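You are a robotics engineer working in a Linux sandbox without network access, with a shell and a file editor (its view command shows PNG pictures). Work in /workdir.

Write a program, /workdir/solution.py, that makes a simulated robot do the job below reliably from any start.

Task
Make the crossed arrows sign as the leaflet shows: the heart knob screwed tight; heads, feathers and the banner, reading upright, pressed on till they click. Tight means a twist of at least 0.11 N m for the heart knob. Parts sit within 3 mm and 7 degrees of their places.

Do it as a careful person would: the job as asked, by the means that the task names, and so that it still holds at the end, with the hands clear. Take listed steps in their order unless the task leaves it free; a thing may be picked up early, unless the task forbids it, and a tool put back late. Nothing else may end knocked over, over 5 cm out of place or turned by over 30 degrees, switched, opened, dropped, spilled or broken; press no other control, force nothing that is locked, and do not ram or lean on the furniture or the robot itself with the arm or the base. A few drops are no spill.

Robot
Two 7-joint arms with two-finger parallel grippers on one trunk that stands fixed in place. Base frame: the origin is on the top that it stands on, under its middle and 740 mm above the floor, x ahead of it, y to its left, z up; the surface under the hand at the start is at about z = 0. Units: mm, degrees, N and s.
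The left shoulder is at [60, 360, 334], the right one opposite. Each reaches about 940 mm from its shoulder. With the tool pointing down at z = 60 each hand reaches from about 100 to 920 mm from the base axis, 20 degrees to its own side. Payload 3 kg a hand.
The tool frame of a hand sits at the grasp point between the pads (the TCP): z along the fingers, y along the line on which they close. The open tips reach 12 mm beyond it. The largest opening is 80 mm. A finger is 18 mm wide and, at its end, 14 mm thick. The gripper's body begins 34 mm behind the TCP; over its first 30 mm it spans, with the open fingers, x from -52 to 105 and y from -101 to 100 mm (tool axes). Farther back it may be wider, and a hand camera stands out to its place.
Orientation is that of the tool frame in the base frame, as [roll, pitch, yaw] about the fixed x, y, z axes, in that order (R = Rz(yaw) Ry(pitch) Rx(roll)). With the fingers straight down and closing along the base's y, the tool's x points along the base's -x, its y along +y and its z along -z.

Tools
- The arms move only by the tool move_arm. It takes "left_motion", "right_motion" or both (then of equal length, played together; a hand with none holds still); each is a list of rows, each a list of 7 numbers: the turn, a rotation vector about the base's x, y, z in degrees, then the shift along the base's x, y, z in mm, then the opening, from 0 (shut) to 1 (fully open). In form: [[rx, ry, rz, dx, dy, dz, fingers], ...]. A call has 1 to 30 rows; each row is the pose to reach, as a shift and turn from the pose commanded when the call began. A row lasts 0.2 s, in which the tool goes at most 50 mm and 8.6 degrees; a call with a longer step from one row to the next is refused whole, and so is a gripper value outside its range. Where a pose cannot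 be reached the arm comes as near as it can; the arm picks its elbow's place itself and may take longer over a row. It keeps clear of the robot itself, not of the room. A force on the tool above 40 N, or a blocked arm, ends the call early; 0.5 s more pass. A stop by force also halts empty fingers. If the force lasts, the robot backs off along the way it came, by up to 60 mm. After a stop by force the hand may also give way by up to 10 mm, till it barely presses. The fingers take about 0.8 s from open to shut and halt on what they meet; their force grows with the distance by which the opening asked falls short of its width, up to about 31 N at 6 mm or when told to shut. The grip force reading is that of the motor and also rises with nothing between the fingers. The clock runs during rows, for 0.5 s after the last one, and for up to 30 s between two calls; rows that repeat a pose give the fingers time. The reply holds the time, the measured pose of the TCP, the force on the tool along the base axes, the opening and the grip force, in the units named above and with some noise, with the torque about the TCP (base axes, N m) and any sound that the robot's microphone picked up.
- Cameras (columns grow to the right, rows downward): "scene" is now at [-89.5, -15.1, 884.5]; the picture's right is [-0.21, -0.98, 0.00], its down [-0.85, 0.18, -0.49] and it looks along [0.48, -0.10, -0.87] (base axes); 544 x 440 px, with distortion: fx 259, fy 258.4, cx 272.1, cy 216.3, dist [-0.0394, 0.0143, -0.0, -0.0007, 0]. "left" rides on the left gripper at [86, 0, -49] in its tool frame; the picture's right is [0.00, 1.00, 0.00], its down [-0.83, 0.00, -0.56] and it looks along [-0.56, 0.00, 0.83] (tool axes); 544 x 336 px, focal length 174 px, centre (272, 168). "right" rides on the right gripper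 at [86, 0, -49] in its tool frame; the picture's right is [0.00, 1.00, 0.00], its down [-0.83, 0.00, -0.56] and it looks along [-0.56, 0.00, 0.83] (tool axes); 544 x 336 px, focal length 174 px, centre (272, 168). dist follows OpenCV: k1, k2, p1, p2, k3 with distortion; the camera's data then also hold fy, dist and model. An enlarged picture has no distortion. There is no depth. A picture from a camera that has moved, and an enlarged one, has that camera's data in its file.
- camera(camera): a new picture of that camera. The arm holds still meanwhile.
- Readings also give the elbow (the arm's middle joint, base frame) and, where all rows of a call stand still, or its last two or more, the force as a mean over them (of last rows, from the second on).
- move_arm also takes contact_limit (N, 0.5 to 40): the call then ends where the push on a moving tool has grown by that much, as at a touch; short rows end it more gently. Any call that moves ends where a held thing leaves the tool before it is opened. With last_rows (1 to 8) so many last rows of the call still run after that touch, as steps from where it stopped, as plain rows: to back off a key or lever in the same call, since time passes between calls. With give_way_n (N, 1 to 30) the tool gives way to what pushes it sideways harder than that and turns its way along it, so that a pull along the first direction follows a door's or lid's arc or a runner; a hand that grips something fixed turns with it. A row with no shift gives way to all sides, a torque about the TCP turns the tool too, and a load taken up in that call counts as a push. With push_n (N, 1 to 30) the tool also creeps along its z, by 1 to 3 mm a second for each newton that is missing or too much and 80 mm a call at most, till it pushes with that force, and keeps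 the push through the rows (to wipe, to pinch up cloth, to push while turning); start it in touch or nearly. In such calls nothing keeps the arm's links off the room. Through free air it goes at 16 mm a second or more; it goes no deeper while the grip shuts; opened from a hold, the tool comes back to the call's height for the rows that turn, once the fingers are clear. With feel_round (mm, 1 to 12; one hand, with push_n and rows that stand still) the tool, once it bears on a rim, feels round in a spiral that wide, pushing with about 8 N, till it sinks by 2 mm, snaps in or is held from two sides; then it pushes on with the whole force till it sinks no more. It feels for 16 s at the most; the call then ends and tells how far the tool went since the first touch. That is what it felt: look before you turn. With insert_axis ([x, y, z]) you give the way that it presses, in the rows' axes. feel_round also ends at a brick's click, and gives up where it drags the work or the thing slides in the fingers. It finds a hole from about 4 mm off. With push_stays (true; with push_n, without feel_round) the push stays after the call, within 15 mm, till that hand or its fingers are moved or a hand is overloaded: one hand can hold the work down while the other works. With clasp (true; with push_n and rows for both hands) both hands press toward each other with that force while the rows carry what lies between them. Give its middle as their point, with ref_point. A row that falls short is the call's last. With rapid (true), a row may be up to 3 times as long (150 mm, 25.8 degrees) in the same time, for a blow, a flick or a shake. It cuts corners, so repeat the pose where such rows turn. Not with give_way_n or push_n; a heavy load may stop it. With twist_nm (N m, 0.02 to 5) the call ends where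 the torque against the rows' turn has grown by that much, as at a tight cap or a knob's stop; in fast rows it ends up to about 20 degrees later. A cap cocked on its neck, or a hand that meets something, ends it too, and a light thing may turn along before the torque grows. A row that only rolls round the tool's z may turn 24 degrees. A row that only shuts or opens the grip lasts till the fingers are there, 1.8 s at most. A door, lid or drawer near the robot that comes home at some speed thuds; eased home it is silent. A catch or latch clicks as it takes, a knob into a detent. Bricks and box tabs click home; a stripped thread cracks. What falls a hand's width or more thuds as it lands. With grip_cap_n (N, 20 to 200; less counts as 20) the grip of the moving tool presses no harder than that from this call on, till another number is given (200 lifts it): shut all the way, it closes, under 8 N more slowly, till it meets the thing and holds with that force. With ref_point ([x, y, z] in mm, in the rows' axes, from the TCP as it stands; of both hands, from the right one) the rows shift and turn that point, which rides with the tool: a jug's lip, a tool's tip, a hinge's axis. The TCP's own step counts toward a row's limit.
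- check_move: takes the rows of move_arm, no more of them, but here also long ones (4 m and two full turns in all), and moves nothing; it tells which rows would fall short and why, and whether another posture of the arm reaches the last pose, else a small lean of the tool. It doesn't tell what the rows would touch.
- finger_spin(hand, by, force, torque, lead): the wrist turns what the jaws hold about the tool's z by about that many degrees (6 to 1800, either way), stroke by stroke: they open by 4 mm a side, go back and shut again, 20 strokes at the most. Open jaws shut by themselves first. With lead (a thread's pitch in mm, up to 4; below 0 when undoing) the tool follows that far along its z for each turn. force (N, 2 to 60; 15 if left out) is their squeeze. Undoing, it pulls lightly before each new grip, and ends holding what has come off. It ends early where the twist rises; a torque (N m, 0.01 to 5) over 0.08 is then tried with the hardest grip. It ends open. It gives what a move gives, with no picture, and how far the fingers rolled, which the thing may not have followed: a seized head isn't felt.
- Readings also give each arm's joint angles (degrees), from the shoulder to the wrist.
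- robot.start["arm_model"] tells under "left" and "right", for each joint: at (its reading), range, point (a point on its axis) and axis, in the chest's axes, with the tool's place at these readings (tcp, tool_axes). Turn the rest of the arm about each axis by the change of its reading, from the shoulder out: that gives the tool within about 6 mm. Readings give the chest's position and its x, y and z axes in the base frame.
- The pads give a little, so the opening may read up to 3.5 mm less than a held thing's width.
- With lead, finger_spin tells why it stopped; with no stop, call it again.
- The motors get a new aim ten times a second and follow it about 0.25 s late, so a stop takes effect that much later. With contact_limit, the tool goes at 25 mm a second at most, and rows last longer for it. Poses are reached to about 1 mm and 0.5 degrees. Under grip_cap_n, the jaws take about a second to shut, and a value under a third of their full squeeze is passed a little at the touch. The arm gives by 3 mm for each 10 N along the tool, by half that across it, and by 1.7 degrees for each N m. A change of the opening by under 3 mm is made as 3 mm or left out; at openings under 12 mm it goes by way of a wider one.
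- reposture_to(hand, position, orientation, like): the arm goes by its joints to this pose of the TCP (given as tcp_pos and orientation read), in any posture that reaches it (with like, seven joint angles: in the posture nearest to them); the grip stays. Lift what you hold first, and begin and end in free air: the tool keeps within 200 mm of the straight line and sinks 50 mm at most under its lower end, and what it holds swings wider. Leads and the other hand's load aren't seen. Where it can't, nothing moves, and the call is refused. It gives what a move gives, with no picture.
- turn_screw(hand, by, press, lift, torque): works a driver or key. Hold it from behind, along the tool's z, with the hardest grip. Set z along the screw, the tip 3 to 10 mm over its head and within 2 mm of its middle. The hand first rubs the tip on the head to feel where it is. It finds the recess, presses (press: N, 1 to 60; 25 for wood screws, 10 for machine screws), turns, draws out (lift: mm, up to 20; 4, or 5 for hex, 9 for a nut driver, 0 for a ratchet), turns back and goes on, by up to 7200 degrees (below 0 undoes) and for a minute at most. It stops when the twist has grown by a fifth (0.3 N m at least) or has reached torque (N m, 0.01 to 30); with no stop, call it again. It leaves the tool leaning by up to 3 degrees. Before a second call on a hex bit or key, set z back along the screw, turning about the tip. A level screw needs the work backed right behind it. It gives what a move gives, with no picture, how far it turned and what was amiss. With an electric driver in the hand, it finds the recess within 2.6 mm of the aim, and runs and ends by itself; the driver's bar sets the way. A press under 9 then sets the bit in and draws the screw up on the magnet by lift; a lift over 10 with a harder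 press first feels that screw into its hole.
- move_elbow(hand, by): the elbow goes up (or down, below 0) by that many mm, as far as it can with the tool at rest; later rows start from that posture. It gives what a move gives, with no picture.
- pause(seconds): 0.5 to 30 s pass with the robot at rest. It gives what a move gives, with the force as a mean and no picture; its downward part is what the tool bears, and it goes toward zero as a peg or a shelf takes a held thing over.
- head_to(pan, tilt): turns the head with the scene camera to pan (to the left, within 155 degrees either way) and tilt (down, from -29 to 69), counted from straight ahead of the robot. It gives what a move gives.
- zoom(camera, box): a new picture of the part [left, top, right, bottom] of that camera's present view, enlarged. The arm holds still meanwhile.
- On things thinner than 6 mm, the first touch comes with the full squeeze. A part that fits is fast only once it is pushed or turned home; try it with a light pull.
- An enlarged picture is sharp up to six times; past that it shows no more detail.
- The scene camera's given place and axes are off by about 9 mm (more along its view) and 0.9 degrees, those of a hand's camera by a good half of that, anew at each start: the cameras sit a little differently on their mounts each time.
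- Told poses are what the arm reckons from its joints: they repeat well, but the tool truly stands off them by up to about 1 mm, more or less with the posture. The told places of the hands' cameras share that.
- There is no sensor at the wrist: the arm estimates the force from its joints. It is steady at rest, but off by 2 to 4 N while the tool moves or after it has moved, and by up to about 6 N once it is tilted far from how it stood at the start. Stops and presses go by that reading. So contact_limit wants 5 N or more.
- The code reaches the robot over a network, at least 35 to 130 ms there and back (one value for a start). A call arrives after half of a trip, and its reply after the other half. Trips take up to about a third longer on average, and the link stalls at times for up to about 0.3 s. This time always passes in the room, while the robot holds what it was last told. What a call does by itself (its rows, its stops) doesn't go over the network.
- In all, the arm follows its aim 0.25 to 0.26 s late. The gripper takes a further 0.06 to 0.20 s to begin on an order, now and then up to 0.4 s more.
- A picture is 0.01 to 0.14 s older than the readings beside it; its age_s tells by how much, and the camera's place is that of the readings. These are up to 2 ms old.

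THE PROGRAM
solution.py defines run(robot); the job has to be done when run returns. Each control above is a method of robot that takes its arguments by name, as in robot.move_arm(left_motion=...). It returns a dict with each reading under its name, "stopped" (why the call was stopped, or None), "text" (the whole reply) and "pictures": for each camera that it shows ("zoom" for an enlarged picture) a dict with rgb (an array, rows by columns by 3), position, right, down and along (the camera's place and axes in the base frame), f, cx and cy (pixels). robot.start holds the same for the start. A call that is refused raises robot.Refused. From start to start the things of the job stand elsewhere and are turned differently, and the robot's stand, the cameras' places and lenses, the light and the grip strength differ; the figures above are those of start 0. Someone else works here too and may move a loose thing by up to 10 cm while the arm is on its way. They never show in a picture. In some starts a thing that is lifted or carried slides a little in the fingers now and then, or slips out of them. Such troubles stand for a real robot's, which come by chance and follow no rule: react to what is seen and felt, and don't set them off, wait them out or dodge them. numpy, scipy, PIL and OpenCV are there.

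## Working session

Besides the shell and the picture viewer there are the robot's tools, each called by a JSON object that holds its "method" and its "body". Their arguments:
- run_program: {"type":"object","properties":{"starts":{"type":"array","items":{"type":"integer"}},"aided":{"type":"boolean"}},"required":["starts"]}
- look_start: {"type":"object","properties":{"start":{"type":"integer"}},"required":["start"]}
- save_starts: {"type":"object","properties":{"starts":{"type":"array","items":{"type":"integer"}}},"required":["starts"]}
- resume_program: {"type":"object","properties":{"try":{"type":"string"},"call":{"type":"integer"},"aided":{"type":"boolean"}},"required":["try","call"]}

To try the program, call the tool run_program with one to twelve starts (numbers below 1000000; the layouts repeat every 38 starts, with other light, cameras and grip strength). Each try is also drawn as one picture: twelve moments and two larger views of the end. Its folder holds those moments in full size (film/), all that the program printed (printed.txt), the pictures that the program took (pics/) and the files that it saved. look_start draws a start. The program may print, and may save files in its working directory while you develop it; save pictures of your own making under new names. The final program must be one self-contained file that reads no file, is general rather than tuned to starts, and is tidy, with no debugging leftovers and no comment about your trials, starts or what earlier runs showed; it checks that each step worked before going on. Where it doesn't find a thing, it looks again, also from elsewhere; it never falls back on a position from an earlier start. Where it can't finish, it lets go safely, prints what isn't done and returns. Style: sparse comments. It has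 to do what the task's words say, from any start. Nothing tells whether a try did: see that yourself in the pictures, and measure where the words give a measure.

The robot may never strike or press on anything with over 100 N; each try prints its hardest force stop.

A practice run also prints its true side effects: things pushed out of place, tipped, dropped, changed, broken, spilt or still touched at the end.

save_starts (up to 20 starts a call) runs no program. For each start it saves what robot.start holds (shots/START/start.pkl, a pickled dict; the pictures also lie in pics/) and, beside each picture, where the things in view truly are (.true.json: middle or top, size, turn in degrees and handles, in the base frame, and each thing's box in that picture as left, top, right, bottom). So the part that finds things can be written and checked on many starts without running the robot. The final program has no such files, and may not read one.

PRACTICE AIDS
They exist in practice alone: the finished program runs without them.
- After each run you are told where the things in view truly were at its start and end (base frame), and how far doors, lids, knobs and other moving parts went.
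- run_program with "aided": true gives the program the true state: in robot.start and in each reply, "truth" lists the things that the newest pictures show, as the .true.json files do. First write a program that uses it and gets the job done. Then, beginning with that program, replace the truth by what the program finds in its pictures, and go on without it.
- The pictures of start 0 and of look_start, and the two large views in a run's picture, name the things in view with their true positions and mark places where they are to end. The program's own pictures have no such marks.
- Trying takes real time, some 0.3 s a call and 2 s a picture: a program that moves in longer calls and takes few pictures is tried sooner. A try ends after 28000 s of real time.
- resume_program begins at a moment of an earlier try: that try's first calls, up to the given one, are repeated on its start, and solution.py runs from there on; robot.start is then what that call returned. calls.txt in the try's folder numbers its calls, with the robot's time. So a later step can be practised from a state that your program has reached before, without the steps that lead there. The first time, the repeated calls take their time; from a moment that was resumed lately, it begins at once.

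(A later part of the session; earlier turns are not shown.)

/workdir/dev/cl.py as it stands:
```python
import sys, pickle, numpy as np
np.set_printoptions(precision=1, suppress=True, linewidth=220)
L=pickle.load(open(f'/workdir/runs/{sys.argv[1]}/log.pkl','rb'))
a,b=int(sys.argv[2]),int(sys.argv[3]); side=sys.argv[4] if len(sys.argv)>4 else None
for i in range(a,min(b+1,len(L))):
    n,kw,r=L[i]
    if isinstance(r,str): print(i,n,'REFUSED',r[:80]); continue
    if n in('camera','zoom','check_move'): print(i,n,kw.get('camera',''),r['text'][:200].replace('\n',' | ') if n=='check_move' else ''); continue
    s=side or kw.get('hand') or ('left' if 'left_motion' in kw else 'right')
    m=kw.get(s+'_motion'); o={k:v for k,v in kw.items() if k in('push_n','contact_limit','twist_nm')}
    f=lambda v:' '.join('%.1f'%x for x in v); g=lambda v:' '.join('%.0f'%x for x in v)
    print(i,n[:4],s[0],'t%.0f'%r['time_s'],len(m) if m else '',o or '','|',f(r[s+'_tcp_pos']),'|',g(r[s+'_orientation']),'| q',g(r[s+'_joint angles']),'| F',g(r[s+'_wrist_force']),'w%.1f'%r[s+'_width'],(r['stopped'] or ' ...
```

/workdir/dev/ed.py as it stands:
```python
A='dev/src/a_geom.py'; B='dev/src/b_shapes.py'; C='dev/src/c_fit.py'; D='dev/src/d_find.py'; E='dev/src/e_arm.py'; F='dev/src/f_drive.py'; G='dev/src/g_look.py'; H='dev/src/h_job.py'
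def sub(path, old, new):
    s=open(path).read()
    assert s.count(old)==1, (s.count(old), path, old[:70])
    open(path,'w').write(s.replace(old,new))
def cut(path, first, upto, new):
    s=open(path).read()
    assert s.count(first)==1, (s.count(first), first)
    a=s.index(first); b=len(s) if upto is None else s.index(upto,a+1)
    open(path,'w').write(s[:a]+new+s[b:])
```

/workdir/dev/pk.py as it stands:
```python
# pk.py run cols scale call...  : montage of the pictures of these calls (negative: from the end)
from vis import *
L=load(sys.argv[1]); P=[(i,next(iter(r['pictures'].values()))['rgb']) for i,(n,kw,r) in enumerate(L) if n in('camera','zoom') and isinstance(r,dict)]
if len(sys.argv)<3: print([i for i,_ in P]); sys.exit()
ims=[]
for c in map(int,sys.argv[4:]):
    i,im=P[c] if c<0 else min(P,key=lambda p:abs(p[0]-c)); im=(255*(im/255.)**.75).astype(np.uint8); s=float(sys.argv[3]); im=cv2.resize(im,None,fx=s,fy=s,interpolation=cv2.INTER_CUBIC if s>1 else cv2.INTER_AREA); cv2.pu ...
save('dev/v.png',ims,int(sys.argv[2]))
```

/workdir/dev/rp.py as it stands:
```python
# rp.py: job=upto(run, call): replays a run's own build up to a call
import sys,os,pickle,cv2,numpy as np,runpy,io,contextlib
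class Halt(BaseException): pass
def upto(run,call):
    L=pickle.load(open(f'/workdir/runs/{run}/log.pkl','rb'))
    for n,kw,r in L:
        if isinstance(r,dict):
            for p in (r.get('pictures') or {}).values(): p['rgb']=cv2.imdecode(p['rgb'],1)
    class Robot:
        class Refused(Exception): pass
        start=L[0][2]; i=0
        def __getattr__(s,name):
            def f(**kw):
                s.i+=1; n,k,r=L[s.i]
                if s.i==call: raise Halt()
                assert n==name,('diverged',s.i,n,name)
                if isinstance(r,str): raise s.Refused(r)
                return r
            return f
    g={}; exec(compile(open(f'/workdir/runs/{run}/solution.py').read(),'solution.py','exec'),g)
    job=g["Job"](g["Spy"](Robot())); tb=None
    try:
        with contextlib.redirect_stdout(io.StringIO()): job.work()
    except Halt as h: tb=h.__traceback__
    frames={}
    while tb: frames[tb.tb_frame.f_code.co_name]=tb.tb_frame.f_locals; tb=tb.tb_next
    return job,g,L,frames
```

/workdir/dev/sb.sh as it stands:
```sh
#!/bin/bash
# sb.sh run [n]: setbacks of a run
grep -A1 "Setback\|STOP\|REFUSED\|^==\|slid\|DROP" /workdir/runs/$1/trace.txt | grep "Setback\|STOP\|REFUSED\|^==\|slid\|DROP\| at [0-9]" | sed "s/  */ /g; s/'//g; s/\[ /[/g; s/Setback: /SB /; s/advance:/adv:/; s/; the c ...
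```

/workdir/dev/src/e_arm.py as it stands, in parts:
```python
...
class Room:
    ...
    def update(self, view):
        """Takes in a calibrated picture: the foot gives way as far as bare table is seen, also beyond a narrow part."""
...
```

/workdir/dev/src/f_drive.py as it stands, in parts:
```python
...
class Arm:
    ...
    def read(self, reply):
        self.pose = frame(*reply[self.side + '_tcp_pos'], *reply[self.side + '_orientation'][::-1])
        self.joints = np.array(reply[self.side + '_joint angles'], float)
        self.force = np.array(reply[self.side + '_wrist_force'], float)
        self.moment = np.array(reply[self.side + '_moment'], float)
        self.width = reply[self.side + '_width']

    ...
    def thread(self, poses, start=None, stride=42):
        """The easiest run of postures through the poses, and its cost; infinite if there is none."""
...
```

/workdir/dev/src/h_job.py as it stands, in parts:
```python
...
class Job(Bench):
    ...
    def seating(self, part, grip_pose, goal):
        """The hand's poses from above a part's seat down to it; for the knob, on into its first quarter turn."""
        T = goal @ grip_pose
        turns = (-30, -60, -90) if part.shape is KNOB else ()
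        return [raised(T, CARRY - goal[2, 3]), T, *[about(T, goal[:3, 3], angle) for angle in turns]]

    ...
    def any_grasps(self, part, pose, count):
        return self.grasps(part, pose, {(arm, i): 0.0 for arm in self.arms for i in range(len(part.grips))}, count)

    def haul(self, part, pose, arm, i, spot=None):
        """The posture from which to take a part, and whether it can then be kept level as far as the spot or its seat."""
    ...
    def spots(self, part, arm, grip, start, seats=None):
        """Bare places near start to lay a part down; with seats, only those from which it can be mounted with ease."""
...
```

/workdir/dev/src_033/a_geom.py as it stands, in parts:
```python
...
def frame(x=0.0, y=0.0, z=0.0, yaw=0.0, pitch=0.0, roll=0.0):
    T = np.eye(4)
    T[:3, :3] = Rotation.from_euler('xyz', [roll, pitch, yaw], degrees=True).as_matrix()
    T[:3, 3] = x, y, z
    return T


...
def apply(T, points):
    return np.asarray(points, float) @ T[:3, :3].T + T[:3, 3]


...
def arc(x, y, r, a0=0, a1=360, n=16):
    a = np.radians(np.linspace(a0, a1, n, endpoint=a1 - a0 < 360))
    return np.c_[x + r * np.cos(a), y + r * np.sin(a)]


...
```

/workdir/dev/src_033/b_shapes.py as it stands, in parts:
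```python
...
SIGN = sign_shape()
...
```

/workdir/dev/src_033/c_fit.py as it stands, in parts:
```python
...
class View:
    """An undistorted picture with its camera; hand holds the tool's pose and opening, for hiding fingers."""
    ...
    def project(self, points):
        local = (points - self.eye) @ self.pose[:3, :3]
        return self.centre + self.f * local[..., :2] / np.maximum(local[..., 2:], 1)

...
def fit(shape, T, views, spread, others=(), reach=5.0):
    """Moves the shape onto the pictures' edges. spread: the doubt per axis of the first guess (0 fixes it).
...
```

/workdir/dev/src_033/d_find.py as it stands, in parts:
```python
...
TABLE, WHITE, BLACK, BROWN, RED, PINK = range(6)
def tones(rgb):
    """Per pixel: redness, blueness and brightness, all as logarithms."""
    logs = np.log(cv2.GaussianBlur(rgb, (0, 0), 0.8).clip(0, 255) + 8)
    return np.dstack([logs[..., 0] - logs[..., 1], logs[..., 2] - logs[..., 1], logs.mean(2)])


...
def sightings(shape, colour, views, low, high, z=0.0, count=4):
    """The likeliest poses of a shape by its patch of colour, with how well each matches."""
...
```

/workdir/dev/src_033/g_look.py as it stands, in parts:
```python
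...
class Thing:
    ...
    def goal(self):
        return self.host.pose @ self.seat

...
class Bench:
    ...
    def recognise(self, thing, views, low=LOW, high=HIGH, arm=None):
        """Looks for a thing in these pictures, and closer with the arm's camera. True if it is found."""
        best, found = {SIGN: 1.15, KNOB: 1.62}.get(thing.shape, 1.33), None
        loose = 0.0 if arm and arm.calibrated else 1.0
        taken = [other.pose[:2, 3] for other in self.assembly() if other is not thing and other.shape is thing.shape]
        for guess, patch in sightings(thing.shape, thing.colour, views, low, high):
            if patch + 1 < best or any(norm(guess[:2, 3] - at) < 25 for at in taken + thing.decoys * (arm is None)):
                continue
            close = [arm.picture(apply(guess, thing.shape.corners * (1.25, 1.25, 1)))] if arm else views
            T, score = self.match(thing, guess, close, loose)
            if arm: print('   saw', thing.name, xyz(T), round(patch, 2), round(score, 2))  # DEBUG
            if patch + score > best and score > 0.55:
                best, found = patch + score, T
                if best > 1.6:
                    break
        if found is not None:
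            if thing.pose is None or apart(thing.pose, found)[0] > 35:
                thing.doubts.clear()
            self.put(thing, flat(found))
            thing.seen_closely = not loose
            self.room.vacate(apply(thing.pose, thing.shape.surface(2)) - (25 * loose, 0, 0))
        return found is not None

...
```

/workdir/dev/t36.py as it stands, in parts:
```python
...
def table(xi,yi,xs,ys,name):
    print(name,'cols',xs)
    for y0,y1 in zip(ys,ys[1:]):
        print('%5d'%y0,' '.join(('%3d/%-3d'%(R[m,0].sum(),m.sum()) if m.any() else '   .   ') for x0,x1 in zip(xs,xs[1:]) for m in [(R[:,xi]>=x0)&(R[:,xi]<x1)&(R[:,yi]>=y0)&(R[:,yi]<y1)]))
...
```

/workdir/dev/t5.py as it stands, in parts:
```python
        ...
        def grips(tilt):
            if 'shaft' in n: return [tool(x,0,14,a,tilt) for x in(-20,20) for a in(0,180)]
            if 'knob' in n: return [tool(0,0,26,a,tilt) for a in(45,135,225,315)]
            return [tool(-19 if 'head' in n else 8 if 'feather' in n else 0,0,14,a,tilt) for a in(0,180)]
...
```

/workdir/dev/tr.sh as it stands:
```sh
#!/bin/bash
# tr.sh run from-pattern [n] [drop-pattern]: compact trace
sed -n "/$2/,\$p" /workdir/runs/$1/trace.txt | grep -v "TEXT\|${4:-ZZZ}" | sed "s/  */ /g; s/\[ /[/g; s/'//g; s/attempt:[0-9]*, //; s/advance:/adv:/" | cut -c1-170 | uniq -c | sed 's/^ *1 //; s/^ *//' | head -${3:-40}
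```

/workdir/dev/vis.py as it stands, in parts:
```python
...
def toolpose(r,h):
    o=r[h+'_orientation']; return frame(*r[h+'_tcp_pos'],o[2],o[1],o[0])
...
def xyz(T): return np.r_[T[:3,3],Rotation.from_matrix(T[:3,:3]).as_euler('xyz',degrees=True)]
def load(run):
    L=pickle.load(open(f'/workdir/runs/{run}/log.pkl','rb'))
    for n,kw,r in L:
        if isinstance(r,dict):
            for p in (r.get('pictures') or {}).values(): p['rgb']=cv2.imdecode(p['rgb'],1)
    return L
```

```bash
cd /workdir; for s in 148 132 87 117 118 89 91 95; do echo "#### $s"; dev/sb.sh 034_start$s 40 | grep -v "^$" | cut -c1-190 | awk '/^==/{printf "%s ", $0; next}{print ""; print}' | grep -v "^$"; grep -h "turned\|twist " runs/034_start$s/trace.txt | cut -c1-100; done
```

```text
#### 148
== white shaft call 14 == brown shaft call 73 == heart knob call 169 
REFUSED 222 repo [474. -361. 163.] [27. 2. -46. 159. -75. -17. 14.] 
REFUSED 223 repo [300. -358. 147.] [97. 12. -105. 155. -156. -30. -62.] 
REFUSED 225 repo [300. -358. 147.] [-85. -15. 76. 156. -151. -31. -68.] 
REFUSED 227 repo [300. -358. 147.] [86. -15. -76. 156. 151. -31. 2.] 
REFUSED 228 repo [300. -358. 147.] [83. -11. -75. 155. 159. -30. -7.] 
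SB the right arm found no way. at 228 [adv:1902, attach:1628, line_up:1580, carry:954, travel:929]
SB the heart knob no longer lies as it did. at 298 [adv:1899, take:1504]
REFUSED 323 repo [300. -358. 147.] [-96. 13. 105. 155. 155. -31. -182.] 
REFUSED 324 repo [300. -358. 147.] [-100. 9. 107. 154. 162. -29. -191.] 
REFUSED 325 repo [300. -358. 147.] [85. -13. -76. 155. 154. -31. -181.] 
REFUSED 327 repo [300. -358. 147.] [-86. -16. 76. 156. -149. -32. 109.] 
REFUSED 328 repo [300. -358. 147.] [94. 16. -104. 156. -149. -32. 109.] 
SB the right arm found no way. at 328 [adv:1902, attach:1628, line_up:1580, carry:954, travel:929]
REFUSED 396 repo [474. -416. 146.] [-29. 3. 37. 159. 68. -12. -8.] 
REFUSED 397 repo [292. -357. 147.] [-100. 13. 109. 156. 155. -30. -92.] 
REFUSED 398 repo [292. -357. 147.] [80. -13. -71. 156. 155. -30. -92.] 
REFUSED 399 repo [292. -357. 147.] [-83. -17. 73. 157. -148. -32. -163.] 
REFUSED 400 repo [292. -357. 147.] [-79. -13. 71. 156. -155. -30. -154.] 
SB the right arm found no way. at 400 [adv:1902, attach:1628, line_up:1580, carry:954, travel:929]
REFUSED 433 repo [292. -357. 147.] [97. 17. -107. 157. -148. -32. 17.] 
REFUSED 434 repo [292. -357. 147.] [101. 13. -109. 156. -155. -30. 26.] 
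STOP 561 repo stopped (right hand): the force on the tool passed its limit at 46 N ; the commanded pose is now the measured on
== white head call 604 == brown head call 694 == white feather call 761 == brown feather call 796 == banner call 881 
REFUSED 952 repo [287. -359. 74.] [57. 18. -73. 163. -121. -21. 114.] 
    twist [56. 46. 16.] [-0.1  0.2 35.4] 42.5
   turned -180 -180 True knob 2.6 -> 3.9
   turned -120 -120 True knob -9.6 -> -9.9
   turned -120 -120 True knob -9.7 -> -10.3
   turned -317 -317 True knob -10.0 -> -10.9
#### 132
== white shaft call 12 
SB the white shaft is not pressed home. at 112 [adv:1874, press:1687]
== brown shaft call 133 == heart knob call 172 == white head call 387 
REFUSED 410 repo [112. -141. 81.] [85. 19. -2. 142. -12. 10. 27.] 
REFUSED 411 repo [112. -141. 81.] [91. 19. -7. 142. -4. 10. 21.] 
== brown head call 481 == white feather call 522 == brown feather call 563 == banner call 616 
    twist [51. 51. 53.] [-0.6 -3.9 12.1] 42.5
#### 87
== white shaft call 16 
SB the right arm cannot move that way. at 99 [adv:1902, attach:1641, let_go:1550, rise:845, go:832, glide:807, inch:811, follow:828]
SB the right arm cannot move that way. at 99 [recover:1923, rise:845, go:832, glide:807, inch:811, follow:828]
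== brown shaft call 124 == heart knob call 166 == white head call 357 == brown head call 405 == white feather call 445 
SB the right arm cannot move that way. at 462 [adv:1878, turn_sign:1757, follow:828]
SB the right arm cannot move that way. at 495 [adv:1878, turn_sign:1757, follow:828]
SB the right arm cannot move that way. at 528 [adv:1878, turn_sign:1757, follow:828]
SB the right arm cannot move that way. at 561 [adv:1878, turn_sign:1757, follow:828]
REFUSED 595 repo [299. -380. 210.] [42. 72. 72. 53. -65. 87. 2.] 
REFUSED 608 repo [105. -150. 105.] [84. 16. 1. 142. 0. 13. -1.] 
REFUSED 609 repo [105. -150. 105.] [97. 16. -10. 141. 11. 13. -9.] 
SB the seat of the white feather is not to be seen. at 664 [adv:1902, attach:1628, line_up:1597]
== brown feather call 719 
SB the right arm cannot move that way. at 738 [adv:1878, turn_sign:1757, follow:828]
SB the right arm cannot move that way. at 770 [adv:1878, turn_sign:1757, follow:828]
== banner call 835 
SB the right arm cannot move that way. at 976 [turn_sign:1757, follow:828]
    twist [47. 52. 76.] [-5.6  2.  19.8] 42.3
   turned -120 -120 False knob 2.2 -> 8.5
   turned -20 -20 True knob -11.7 -> -12.3
   turned -242 -242 False knob -12.9 -> -4.4
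   turned -16 -16 True knob -19.8 -> -19.6
#### 117
== white shaft call 19 == brown shaft call 97 == heart knob call 142 == white head call 327 
REFUSED 407 repo [314. -765. 223.] [-3. -8. -45. 152. 72. -2. -124.] 
REFUSED 408 repo [314. -767. 229.] [-9. -8. -39. 152. 71. -2. -123.] 
REFUSED 409 repo [315. -762. 217.] [3. -8. -51. 152. 72. -2. -124.] 
REFUSED 410 repo [312. -772. 237.] [-19. -8. -29. 152. 70. -2. -123.] 
REFUSED 411 repo [311. -774. 241.] [-26. -8. -22. 152. 69. -2. -122.] 
SB the right arm found no way. at 411 [adv:1902, attach:1628, line_up:1580, carry:954, travel:929]
== brown head call 490 == white feather call 578 == brown feather call 660 == banner call 703 
SB the banner no longer lies as it did. at 732 [adv:1899, take:1504]
SB the seat of the banner is not to be seen. at 768 [adv:1902, attach:1628, line_up:1597]
    twist [47. 53. 49.] [-1.6  0.6 11.6] 42.3
   turned -150 -150 True knob 1.5 -> -2.8
   turned -213 -213 True knob -3.3 -> -6.4
#### 118
== white shaft call 15 
SB the white shaft no longer lies as it did. at 35 [adv:1899, take:1504]
== brown shaft call 105 == heart knob call 145 == white head call 368 == brown head call 458 == white feather call 499 
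SB the seat of the white feather is not to be seen. at 526 [adv:1902, attach:1628, line_up:1597]
== brown feather call 581 == banner call 625 
    twist [30. 21. 26. 41. 15. 50.] [ 0.6  1.  12.6] 42.2
#### 89
== white shaft call 12 == brown shaft call 64 
SB the brown shaft is not pressed home. at 122 [adv:1874, press:1687]
SB the brown shaft is not pressed home. at 143 [adv:1874, press:1687]
== heart knob call 166 == white head call 352 == brown head call 395 
REFUSED 427 repo [177. 301. 41.] [41. 53. 38. 107. -11. 19. -64.] 
REFUSED 428 repo [177. 301. 41.] [37. 55. 41. 106. -19. 20. -58.] 
REFUSED 429 repo [177. 301. 41.] [34. 58. 44. 106. -27. 21. -53.] 
REFUSED 430 repo [177. 301. 41.] [44. 51. 35. 107. -3. 19. -69.] 
REFUSED 431 repo [177. 301. 41.] [30. 62. 48. 105. -38. 24. -46.] 
REFUSED 432 repo [177. 301. 41.] [28. 64. 51. 104. -44. 26. -42.] 
SB the right arm cannot move that way. at 432 [adv:1899, take:1506, go:832, glide:807, inch:811, follow:828]
REFUSED 443 repo [180. 294. 44.] [54. 45. 24. 111. -18. 12. -24.] 
REFUSED 444 repo [180. 294. 44.] [57. 44. 21. 111. -10. 11. -30.] 
REFUSED 445 repo [180. 294. 44.] [50. 46. 27. 110. -26. 13. -18.] 
REFUSED 446 repo [180. 294. 44.] [46. 48. 30. 109. -34. 14. -13.] 
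REFUSED 447 repo [180. 294. 44.] [60. 43. 18. 111. -2. 11. -36.] 
REFUSED 448 repo [180. 294. 44.] [41. 51. 35. 108. -44. 17. -6.] 
REFUSED 449 repo [180. 294. 44.] [34. 56. 43. 106. -58. 23. 2.] 
SB the right arm cannot move that way. at 449 [adv:1899, take:1500, go:832, glide:807, inch:811, follow:828]
SB the right hand did not arrive (out of reach). at 456 [adv:1899, take:1500, go:836]
REFUSED 466 repo [183. 298. 44.] [37. 55. 42. 104. -31. 27. -47.] 
REFUSED 467 repo [183. 298. 44.] [41. 52. 37. 105. -23. 25. -52.] 
REFUSED 468 repo [183. 298. 44.] [45. 50. 34. 105. -16. 24. -57.] 
REFUSED 469 repo [183. 298. 44.] [29. 62. 51. 102. -48. 32. -37.] 
REFUSED 470 repo [183. 298. 44.] [26. 67. 55. 101. -56. 36. -33.] 
REFUSED 471 repo [183. 298. 44.] [49. 48. 30. 105. -8. 23. -62.] 
REFUSED 472 repo [183. 298. 44.] [21. 75. 64. 100. -68. 44. -29.] 
SB the right arm cannot move that way. at 472 [adv:1899, take:1500, go:832, glide:807, inch:811, follow:828]
REFUSED 483 repo [178. 303. 45.] [21. 73. 60. 102. -60. 34. -34.] 
REFUSED 484 repo [178. 303. 45.] [25. 68. 55. 103. -51. 30. -38.] 
REFUSED 485 repo [178. 303. 45.] [17. 83. 68. 101. -72. 42. -30.] 
REFUSED 486 repo [178. 303. 45.] [12. 97. 78. 100. -87. 55. -28.] 
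SB the right arm cannot move that way. at 486 [adv:1899, take:1500, go:832, glide:807, inch:811, follow:828]
REFUSED 494 repo [177. 301. 41.] [14. 89. 72. 100. -80. 48. -28.] 
SB the right arm cannot move that way. at 494 [adv:1899, take:1506, go:832, glide:807, inch:811, follow:828]
REFUSED 504 repo [180. 294. 44.] [29. 61. 49. 105. -67. 27. 5.] 
    twist [33. 29. 46.] [-2.7 -1.1  9.6] 42.2
#### 91
== white shaft call 16 
SB the left camera could not be calibrated. at 91 [adv:1867, calibrate:1263]
== brown shaft call 165 == heart knob call 211 == white head call 400 == brown head call 455 == white feather call 512 
SB the left camera could not be calibrated. at 593 [adv:1889, calibrate:1263]
REFUSED 643 repo [299. -289. 135.] [-66. 16. 93. 155. 146. -30. -79.] 
REFUSED 644 repo [299. -289. 135.] [-65. 12. 89. 154. 154. -29. -88.] 
REFUSED 645 repo [299. -289. 135.] [114. -18. -87. 155. 144. -31. -76.] 
REFUSED 647 repo [299. -289. 135.] [-81. -19. 86. 156. -141. -32. -166.] 
REFUSED 648 repo [299. -289. 135.] [-82. -13. 89. 154. -151. -29. -154.] 
SB the right arm found no way. at 648 [adv:1902, attach:1628, line_up:1580, carry:954, travel:929]
SB the left camera could not be calibrated. at 747 [adv:1889, calibrate:1263]
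REFUSED 794 repo [299. -289. 135.] [98. 15. -91. 154. -149. -30. 23.] 
REFUSED 795 repo [299. -289. 135.] [99. 19. -94. 156. -141. -32. 14.] 
REFUSED 796 repo [299. -289. 135.] [97. 11. -88. 153. -157. -28. 32.] 
REFUSED 797 repo [299. -289. 135.] [-81. -18. 87. 155. -144. -31. 17.] 
REFUSED 798 repo [299. -289. 135.] [-82. -13. 90. 154. -151. -29. 26.] 
SB the right arm found no way. at 798 [adv:1902, attach:1628, line_up:1580, carry:954, travel:929]
SB the left camera could not be calibrated. at 897 [adv:1889, calibrate:1263]
SB the left camera could not be calibrated. at 978 [adv:1889, calibrate:1263]
REFUSED 1025 repo [299. -289. 135.] [98. 15. -92. 154. -149. -30. -157.] 
REFUSED 1026 repo [299. -289. 135.] [99. 19. -94. 156. -141. -32. -166.] 
REFUSED 1027 repo [299. -289. 135.] [97. 11. -88. 153. -157. -28. -148.] 
REFUSED 1028 repo [299. -289. 135.] [-84. -10. 93. 153. -159. -28. -145.] 
REFUSED 1030 repo [299. -289. 135.] [115. -14. -89. 154. 151. -29. -85.] 
SB the right arm found no way. at 1030 [adv:1902, attach:1628, line_up:1580, carry:954, travel:929]
REFUSED 1072 repo [299. -289. 135.] [-65. 16. 92. 155. 146. -30. 101.] 
REFUSED 1073 repo [299. -289. 135.] [-64. 12. 89. 154. 154. -29. 92.] 
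REFUSED 1074 repo [299. -289. 135.] [114. -18. -87. 155. 144. -31. 104.] 
REFUSED 1075 repo [484. -49. 243.] [-50. -2. 78. 150. -44. -10. 0.] 
SB the right arm found no way. at 1075 [adv:1902, attach:1628, line_up:1580, carry:954, travel:929]
SB the left camera could not be calibrated. at 1169 [adv:1889, calibrate:1263]
REFUSED 1186 repo [299. -289. 135.] [-62. 9. 85. 153. 162. -28. -97.] 
REFUSED 1188 repo [299. -289. 135.] [117. -10. -94. 153. 159. -28. -94.] 
SB the right arm found no way. at 1188 [adv:1902, attach:1628, line_up:1580, carry:954, travel:929]
REFUSED 1228 repo [299. -289. 135.] [-84. -10. 94. 153. -159. -28. 35.] 
    twist [58. 68. 68.] [ 0.3  1.4 21.9] 42.2
#### 95
== white shaft call 18 == brown shaft call 86 == heart knob call 138 == white head call 322 
SB the white head has slid too far in the fingers. at 367 [adv:1902, attach:1628, line_up:1594, weigh_up:1538]
== brown head call 446 
SB the right arm cannot move that way. at 482 [adv:1902, attach:1641, let_go:1550, rise:845, go:832, glide:807, inch:811, follow:828]
== white feather call 485 == brown feather call 548 
SB the right arm cannot move that way. at 558 [adv:1878, turn_sign:1751, seize:1727, lower:849, glide:807, inch:811, follow:828]
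SB the brown feather no longer lies as it did. at 599 [adv:1899, take:1504]
== banner call 678 
    twist [44. 52. 57.] [-0.9 -0.9 17.8] 42.1
   turned -120 -120 True knob 1.5 -> 1.7
   turned -258 -258 True knob -15.5 -> -17.6
```

```bash
cd /workdir; dev/tr.sh 034_start91 "== white shaft" 24; grep -h "mount" runs/034_start91/trace.txt | cut -c1-80 | head -30; python3 dev/cl.py 034_start91 17 60 | grep repo | cut -c1-120
```

```text
== white shaft call 16
saw sign [350.3 -335.1 -9.5 0.2 0.1 -87.8] 0.98 0.97
saw sign [350.6 -335.5 -9.5 0.3 0.2 -87.8] 0.97 0.96
saw sign [350.5 -335.5 -9.3 0.3 0.2 -87.8] 0.97 0.97
saw sign [350.5 -335.1 -9.1 0.2 0.1 -87.8] 0.97 0.98
saw sign [350.6 -335.4 -9.6 0.3 0.2 -87.8] 0.97 0.96
saw sign [350.6 -335.6 -9.3 0.3 0.1 -87.8] 0.97 0.98
saw sign [350.6 -335.3 -9.5 0.2 0.1 -87.8] 0.97 0.98
saw sign [358.8 -331.8 11. -0.2 0.8 -87.6] 0.32 0.86
saw sign [350.5 -335.4 -9.4 0.2 0.1 -87.8] 0.98 0.98
Setback: the left camera could not be calibrated.
at 91 [adv:1867, calibrate:1263]
saw sign [351.8 -332.9 -9.4 -0.4 0.1 92.3] 0.97 0.89
saw sign [354.8 -341.7 -8.8 -0.1 0.5 -87.9] 0.97 0.94
saw sign [359.5 -332.2 -9.2 0. -0.3 -87.8] 0.97 0.93
mount right [0.4 -0.8 -10.6 -0.3 0.1 0. ] 0.42
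saw white shaft [293.7 -137.5 0. 0. 0. -13.8] 0.85 0.97
fit white shaft [-0.3 0.2 0.3 -0. -0. -0. ] 0.97
grip white shaft right 14 15.0 [-0. -0.2 -0.2 -0.2 0.1 -0.2] [0.6 0.2 0.1] [121. 44. -58. 155. 92. 36. -7.]
fit sign [-0.7 -0.4 -0.1 0. 0. -0. ] 0.96
held [-0.2 0.4 -0.5 -0.1 -0.1 -0. ] 0.95
fit sign [-0. 0.1 0. 0.1 0. 0. ] 0.94
off [0.7 -0.3 18.6 0. 0. 0.1]
held [-0.3 0.2 -0.2 -0.2 0.3 -0.1] 0.97
   mount right [  0.4  -0.8 -10.6  -0.3   0.1   0. ] 0.42
17 repo l t34   | 562.6 130.3 366.3 | 174 -0 150 | q 25 -1 2 114 -7 66 -0 | F 1 2 0 w80.0  
18 repo l t36   | 376.2 -290.0 169.9 | 180 -0 120 | q 58 41 8 82 -7 57 8 | F 1 1 1 w80.0  
20 repo l t38   | 562.0 130.8 366.6 | 173 -0 150 | q 32 -1 -6 114 -8 67 0 | F 0 1 2 w80.0  
21 repo l t40   | 379.8 450.5 399.8 | -180 0 180 | q -1 -43 -12 146 -8 76 -8 | F 1 2 1 w80.0  
22 repo r t42   | 443.0 -339.3 189.8 | 180 -0 0 | q -7 -14 11 158 4 36 -180 | F 1 0 -0 w80.0  
25 repo r t45   | 268.8 -835.9 329.6 | -180 0 -66 | q -50 -5 -16 124 -2 60 -179 | F 1 2 1 w80.0  
26 repo l t48   | 579.4 96.1 633.2 | 164 14 98 | q 26 -4 -0 85 2 78 -54 | F -1 1 0 w80.0  
27 repo l t51   | 400.6 -352.5 169.9 | 180 -0 30 | q 60 58 10 52 -9 70 -82 | F 0 -0 1 w80.0  
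29 repo l t54   | 613.3 4.2 442.6 | 164 8 95 | q 24 7 10 98 -6 58 -47 | F 1 1 -1 w80.0  
30 repo l t56   | 380.5 450.1 400.2 | -180 0 180 | q -10 -42 -5 146 -3 75 -13 | F -1 1 -0 w80.0  
31 repo r t59   | 432.8 -334.7 190.1 | 180 -0 0 | q -1 -16 6 160 2 36 -178 | F 1 0 -0 w80.0  
34 repo r t62   | 271.0 -834.5 330.0 | -180 -0 -66 | q -40 -5 -25 124 -2 60 -178 | F 1 1 0 w80.0  
35 repo l t65   | 573.5 129.9 367.6 | 175 -2 135 | q 20 1 5 112 -5 67 -18 | F 0 0 0 w80.0  
36 repo l t67   | 390.5 -300.4 170.1 | 180 -0 90 | q 56 45 10 77 -9 60 -22 | F 0 -1 2 w80.0  
38 repo l t70   | 571.8 128.7 373.1 | 173 -2 135 | q 32 1 -5 112 -8 68 -15 | F 1 2 0 w80.0  
39 repo l t73   | 380.6 449.3 399.8 | -180 -0 -180 | q -1 -42 -12 146 -8 76 -8 | F 0 0 0 w80.0  
40 repo r t75   | 434.8 -334.8 190.0 | -180 0 0 | q -1 -15 6 160 2 36 -178 | F 0 0 1 w80.0  
43 repo r t77   | 270.2 -834.9 330.0 | -180 0 -66 | q -38 -5 -27 124 -3 60 -178 | F 1 1 -0 w80.0  
44 repo l t80   | 591.4 119.3 384.4 | 176 -2 121 | q 27 4 -1 106 -5 70 -32 | F 0 1 0 w80.0  
45 repo l t82   | 402.1 -324.7 170.4 | -180 -0 60 | q 61 51 4 65 -4 64 -55 | F -1 0 0 w80.0  
47 repo l t85   | 592.0 122.2 381.1 | 177 -2 120 | q 24 4 1 106 -4 70 -34 | F 0 -0 -0 w80.0  
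48 repo l t88   | 379.8 450.5 399.9 | 180 0 -180 | q -10 -42 -5 146 -3 75 -12 | F 0 -0 -0 w80.0  
49 repo r t90   | 434.4 -334.8 190.0 | 180 0 0 | q 4 -15 -0 160 -0 36 -176 | F 1 -0 -0 w80.0  
52 repo r t93   | 269.9 -834.4 330.1 | -180 0 -66 | q -42 -5 -24 124 -2 60 -178 | F 1 2 0 w80.0  
53 repo l t95   | 547.9 130.3 348.8 | 171 1 165 | q 18 -1 10 118 -10 65 16 | F 0 -1 0 w80.0  
54 repo l t98   | 340.9 -282.6 170.1 | 180 -0 150 | q 50 39 20 89 -15 55 45 | F 1 2 2 w80.0  
56 repo l t101   | 547.3 127.8 355.4 | 169 2 165 | q 22 -2 6 118 -12 65 19 | F -0 1 -0 w80.0  
57 repo l t103   | 380.0 450.2 400.7 | -180 0 180 | q -1 -43 -12 146 -8 76 -8 | F 2 0 1 w80.0  
58 repo r t105   | 434.5 -334.4 189.4 | 180 0 0 | q -3 -15 8 160 3 36 -178 | F 0 0 0 w80.0  
```

```bash
cd /workdir; grep -h "mount" runs/03[2-4]_*/trace.txt | sed 's/  */ /g' | awk '{print $2, $NF}' | sort | awk '{a[$1]=a[$1]" "$2} END{for(k in a) print k, a[k]}'
```

```text
left  0.27 0.27 0.3 0.4 0.43 0.47 0.48 0.48 0.51 0.56 0.56 0.61 0.73 0.74
right  0.24 0.4 0.41 0.42 0.42 0.48 0.5 0.5 0.51 0.51 0.52 0.56 0.59 0.62 0.65 0.65 0.69 0.78 0.82
```

```bash
cd /workdir; python3 dev/pk.py 034_start91 2 1 19 23 37 46
```

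```text
(no output)
```

View /workdir/dev/v.png

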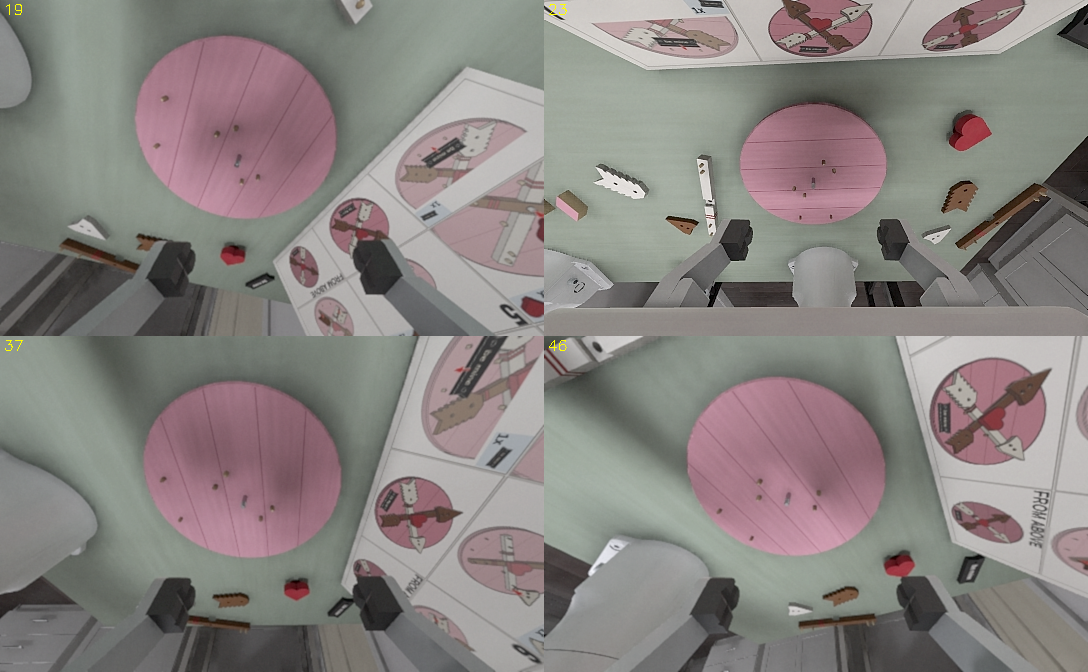

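```bash
cd /workdir/dev; cat > t59.py <<'EOF'
from vis import *
import sys
run=sys.argv[1]
L=pickle.load(open(f'/workdir/runs/{run}/log.pkl','rb'))
for c in map(int,sys.argv[2:]):
    k,p=next(iter(L[c][2]['pictures'].items())); p=dict(p,rgb=cv2.imdecode(p['rgb'],1)); v=View(p)
    t=tones(v.rgb)-v.table
    pts=apply(frame(356,-336),np.c_[arc(0,0,80,n=30),np.full(30,18)]); px=v.project(pts).round().astype(int)
    ring=apply(frame(356,-336),np.c_[arc(0,0,135,n=30),np.full(30,0)]); pr=v.project(ring).round().astype(int).clip(0,v.size-1)
    print(c,k,v.table.round(3).tolist(),'pink',np.median(t[px[:,1],px[:,0]],0).round(3).tolist(),'ring',np.median(t[pr[:,1],pr[:,0]],0).round(3).tolist())
EOF
python3 t59.py 034_start91 19 23 28 37 46; cat vis.py | head
```

```text
19 left [-0.07599999755620956, -0.08500000089406967, 4.745999813079834] pink [0.4580000042915344, 0.22499999403953552, 0.05700000002980232] ring [0.40700000524520874, 0.19099999964237213, 0.05000000074505806]
23 right [-0.06300000101327896, -0.09600000083446503, 4.816999912261963] pink [0.44699999690055847, 0.21799999475479126, 0.013000000268220901] ring [0.019999999552965164, -0.0010000000474974513, -0.11599999666213989]
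28 left [-0.07500000298023224, -0.08399999886751175, 4.771999835968018] pink [0.45899999141693115, 0.22200000286102295, 0.04500000178813934] ring [0.3700000047683716, 0.14399999380111694, 0.0020000000949949026]
37 left [-0.07400000095367432, -0.08399999886751175, 4.656000137329102] pink [0.4569999873638153, 0.22200000286102295, 0.004999999888241291] ring [0.3700000047683716, 0.17100000381469727, 0.020999999716877937]
46 left [-0.07400000095367432, -0.08299999684095383, 4.790999889373779] pink [0.45899999141693115, 0.22200000286102295, 0.041999999433755875] ring [0.3720000088214874, 0.14800000190734863, -0.029999999329447746]
import sys,pickle,glob,json,os
os.chdir("/workdir")
sys.path.insert(0,'/workdir/dev')
exec(''.join(open(f).read() for f in sorted(glob.glob('/workdir/dev/src/[a-z]_*.py'))))
np.set_printoptions(precision=2,suppress=True,linewidth=170)
WHITE_SHAFT,BROWN_SHAFT=SHAFTS
SH={'round sign':SIGN,'white arrow shaft':WHITE_SHAFT,'brown arrow shaft':BROWN_SHAFT,'white arrow head':HEAD,'brown arrow head':HEAD,'white arrow feather':FEATHER,'brown arrow feather':FEATHER,'heart knob':KNOB,'word banner':BANNER}
def toolpose(r,h):
    o=r[h+'_orientation']; return frame(*r[h+'_tcp_pos'],o[2],o[1],o[0])
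def draw(view,things,up=2,gamma=.7):
```

```bash
cd /workdir/dev; cat > t60.py <<'EOF'
from vis import *
import sys
run=sys.argv[1]
L=pickle.load(open(f'/workdir/runs/{run}/log.pkl','rb'))
for c in map(int,sys.argv[2:]):
    k,p=next(iter(L[c][2]['pictures'].items())); p=dict(p,rgb=cv2.imdecode(p['rgb'],1)); v=View(p,hand=(toolpose(L[c][2],k),80))
    print(c,k,{a:b for a,b in p.items() if a in('f','cx','cy','dist','fy')},xyz(inv(toolpose(L[c][2],k))@v.told))
    for z in (-30,-15,0,15,30):
        s=sightings(SIGN,PINK,[v],np.array([100,-600]),np.array([600,-100]),z)
        print('  ',z,[(xyz(T)[:3],round(float(sc),2)) for T,sc in s], s and [xyz(fit(SIGN,s[0][0],[v],(10,10,10,.2,.2,0),reach=8)[0])])
EOF
python3 t60.py 034_start91 19 37; grep -h "mount" /workdir/runs/0*/trace.txt | sed 's/\[/ /; s/\]/ /' | awk '{print $5}' | sort -n | uniq | tr '\n' ' '
```

```text
-10.6 -9.4 -9.3 -9. -8.8 -8.2 -7.7 -7.6 -6.7 -6.6 -6.4 -6.3 -6. -5.9 -5.8 -5.5 -5.4 -5.3 -3.9 -3.5 -3.3 -3.1 -2.7 -2.6 -2.5 -2.4 -2.3 -2. -1.6 -1.4 -1.3 -0.9 -0.8 -0.1  -0. 0. 0.1 0.4 0.6 0.7 0.9 1.7 1.9 2.5 4.4 5. 5.4 5.9 7. 10.2 Traceback (most recent call last):
  File "/workdir/dev/t60.py", line 6, in <module>
    k,p=next(iter(L[c][2]['pictures'].items())); p=dict(p,rgb=cv2.imdecode(p['rgb'],1)); v=View(p,hand=(toolpose(L[c][2],k),80))
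                                                                                                        ~~~~~~~~^^^^^^^^^^^
  File "/workdir/dev/vis.py", line 9, in toolpose
    o=r[h+'_orientation']; return frame(*r[h+'_tcp_pos'],o[2],o[1],o[0])
      ~^^^^^^^^^^^^^^^^^^
KeyError: 'left_orientation'
```

```bash
cd /workdir/dev; sed -i 's/toolpose(L\[c\]\[2\],k)/toolpose(L[c-1][2],k)/g' t60.py; python3 t60.py 034_start91 19 37 | cut -c1-250
```

```text
19 left {'f': 174.0, 'cx': 272.0, 'cy': 168.0} [ 85.05  -0.22 -48.65 -34.24   0.03  90.  ]
   -30 [] []
   -15 [] []
   0 [] []
   15 [(array([ 355., -335.,   15.]), 0.99)] [array([ 353.05, -331.15,   12.13,   -0.2 ,    0.15,   -0.  ])]
   30 [(array([ 350., -330.,   30.]), 0.89), (array([ 350., -325.,   30.]), 0.89), (array([ 355., -330.,   30.]), 0.89), (array([ 355., -325.,   30.]), 0.89)] [array([ 353.62, -332.4 ,   31.47,    0.07,   -0.13,    0.  ])]
37 left {'f': 174.0, 'cx': 272.0, 'cy': 168.0} [ 85.13  -0.47 -47.31 -34.39  -0.04  90.1 ]
   -30 [] []
   -15 [] []
   0 [] []
   15 [(array([ 355., -335.,   15.]), 0.99)] [array([ 356.12, -330.72,   11.62,   -0.02,    0.22,   -0.  ])]
   30 [(array([ 355., -330.,   30.]), 0.88), (array([ 355., -325.,   30.]), 0.88), (array([ 355., -320.,   30.]), 0.88), (array([ 360., -330.,   30.]), 0.88)] [array([ 356.21, -331.78,   30.65,    0.04,   -0.23,    0.  ])]
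```

```bash
cd /workdir; cat > /tmp/e2.py <<'EOF'
exec(open('dev/ed.py').read())
sub(G, '''        for guess, patch in sightings(thing.shape, thing.colour, views, low, high):
''', '''        levels = (0, -14, 14) if loose and thing is self.sign else (0,)
        guesses = [guess for z in levels for guess in sightings(thing.shape, thing.colour, views, low, high, z)]
        for guess, patch in sorted(guesses, key=lambda guess: -guess[1]):
''')
EOF
python3 /tmp/e2.py; python3 dev/cl.py 034_start148 196 232 | grep -v "camera\|zoom\|check" | cut -c1-130; cd dev; cat > t61.py <<'EOF'
from rp import *
run,call=sys.argv[1],int(sys.argv[2])
job,g,L,fr=upto(run,call)
globals().update({k:v for k,v in g.items() if not k.startswith('__')})
f=fr['advance']; part=f['part']; a=f['arm']
print('seats',{(k[0].side,k[1]):round(c,1) for k,c in f['seats'].items()})
print('way',a.side,f['i'],f['like'],f['spot'])
arm,_,grip=job.held
print(xyz(part.pose),xyz(job.sign.pose),arm.joints)
load=arm.chain.spheres.copy()
print('haul',job.haul(part,part.pose,arm,f['i']))
arm.chain.spheres[:]=load
last=job.seating(part,inv(job.in_hand),part.goal())
print('seat run',arm.thread(last))
print('any',[(round(c,1),x.side,i) for c,x,i in job.any_grasps(part,part.pose,4)])
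arm.chain.load()
for c,x,i in job.any_grasps(part,part.pose,2):
    for sp in itertools.islice(job.spots(part,x,part.grips[i],part.pose,f['seats']),3): print(xyz(sp)[[0,1,5]],job.haul(part,part.pose,x,i,sp)[1])
EOF
python3 t61.py 034_start148 222 | cut -c1-400
```

```text
197 move r t282 4  | 323.1 -604.4 115.2 | -180 -0 38 | q -38 -4 -6 164 -1 20 99 | F 0 -0 -2 w53.4  
198 repo r t285   | 323.5 -603.6 116.0 | -180 -0 38 | q -23 -4 -21 164 -4 20 102 | F 1 0 -1 w53.4  
201 repo r t289   | 323.3 -602.5 115.9 | -180 -0 38 | q -23 -4 -21 164 -4 20 102 | F 1 -0 -0 w53.4  
204 move r t291 2  | 323.3 -602.5 115.9 | -180 -0 38 | q -23 -4 -21 164 -4 20 102 | F 1 -0 -0 w53.4  
205 repo r t292   | 323.2 -602.6 108.3 | -180 -0 38 | q -22 -2 -21 164 -2 19 100 | F 2 0 1 w53.4  
206 repo r t293   | 323.1 -602.7 92.9 | -180 -0 39 | q -22 1 -21 163 2 16 97 | F 2 1 -0 w53.4  
207 repo r t294   | 322.8 -603.1 77.0 | -180 0 38 | q -31 5 -11 163 4 12 96 | F 1 0 -1 w53.4  
208 repo r t295   | 323.1 -603.4 61.2 | -180 -0 38 | q -32 9 -9 162 9 9 92 | F 2 0 0 w53.4  
209 repo r t296   | 323.2 -603.3 53.9 | -180 -0 38 | q -33 10 -7 162 10 8 91 | F 2 0 -0 w53.4  
212 move r t297 1  | 322.9 -603.3 49.7 | -180 -0 38 | q -33 11 -7 162 11 7 91 | F 2 -0 -1 w53.4  
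214 move r t301 17 {'contact_limit': 8} | 323.0 -603.2 26.7 | -180 -0 38 | q -37 17 -2 160 14 3 88 | F 2 1 -2 w53.4  
215 move r t303 2  | 323.0 -603.2 26.7 | -180 -0 38 | q -37 17 -2 160 14 3 88 | F 1 0 -2 w42.5  
217 move r t305 7  | 322.6 -603.2 92.0 | -180 -0 38 | q -29 1 -14 164 2 15 98 | F 1 0 -1 w42.5  
218 repo r t307   | 322.7 -602.8 101.0 | -180 -0 38 | q -29 -1 -14 164 -0 17 99 | F 0 2 -2 w42.5  
219 repo r t308   | 322.7 -603.1 119.1 | -180 0 38 | q -36 -5 -7 164 -2 21 100 | F 2 1 -2 w42.5  
220 repo r t309   | 322.4 -603.0 137.6 | -180 -0 38 | q -40 -9 -3 164 -1 25 99 | F 1 0 -2 w42.5  
221 repo r t310   | 323.2 -603.1 147.2 | -180 -0 38 | q -40 -10 -3 164 -1 27 99 | F 1 0 -1 w42.5  
222 reposture_to REFUSED it found no way there; nothing moved
223 reposture_to REFUSED it found no way there; nothing moved
224 repo r t314   | 465.0 -479.5 196.4 | -150 10 -141 | q -62 -12 36 159 -80 -2 19 | F 2 2 -2 w42.5  
225 reposture_to REFUSED it found no way there; nothing moved
226 repo r t320   | 541.7 -505.4 315.3 | 142 33 109 | q 9 -14 -18 158 30 -16 16 | F 2 1 -3 w42.5  
227 reposture_to REFUSED it found no way there; nothing moved
228 reposture_to REFUSED it found no way there; nothing moved
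229 repo r t321   | 534.5 -517.6 314.9 | 142 33 110 | q 7 -15 -21 160 16 -16 24 | F 2 0 -3 w42.5  
230 repo r t322   | 531.3 -523.2 315.0 | 142 33 111 | q 4 -15 -23 160 4 -15 33 | F 1 1 -2 w42.5  
231 repo r t323   | 527.4 -529.3 315.5 | 142 33 111 | q 6 -16 -27 161 1 -15 32 | F 1 2 -3 w42.5  
232 repo r t324   | 521.6 -541.3 315.3 | 142 33 112 | q 10 -17 -33 161 -2 -14 32 | F 1 2 -3 w42.5  
seats {('right', 0): np.float64(1.7), ('right', 7): np.float64(1.7), ('right', 14): np.float64(1.8), ('right', 21): np.float64(1.8), ('left', 0): np.float64(3.4), ('left', 7): inf, ('left', 14): np.float64(4.3), ('left', 21): inf}
way right 0 [  -7.6   26.6  -43.9  133.4 -144.1  -31.9 -118.6] None
[ 319.6 -599.     0.     0.     0.   173.7] [ 296.8 -353.8    0.     0.     0.   139.6] [-40.1 -10.4  -2.9 163.6  -1.   26.9  99.4]
haul (array([  -7.7,   26.6,  -43.9,  133.4, -144. ,  -31.9, -118.7]), True)
seat run (np.float64(1.6631346393969437), [array([  52.9,   13.2,  -62.7,  156.3, -145.7,  -21. ,  -75.3]), array([  37.2,   16. ,  -49.9,  158.1, -132.6,  -16.6,  -91.4]), array([  31.7,   14.8,  -43.3,  157.2, -139.4,  -15.6,  -53.9]), array([  27.1,   13.9,  -37.3,  156.6, -145.3,  -14.8,  -16.8]), array([  27.9,   13.7,  -37.9,  157. , -144.9,  -14.7,   12.9])])
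any [(np.float64(1.0), 'right', 0), (np.float64(1.6), 'right', 98), (np.float64(1.6), 'right', 70), (np.float64(1.7), 'right', 7)]
[ 320.  -560.   173.7] True
[ 320.  -520.   173.7] True
[ 320.  -560.   128.7] True
[ 320.  -560.   173.7] True
[ 320.  -520.   173.7] True
[ 320.  -560.   128.7] True
```

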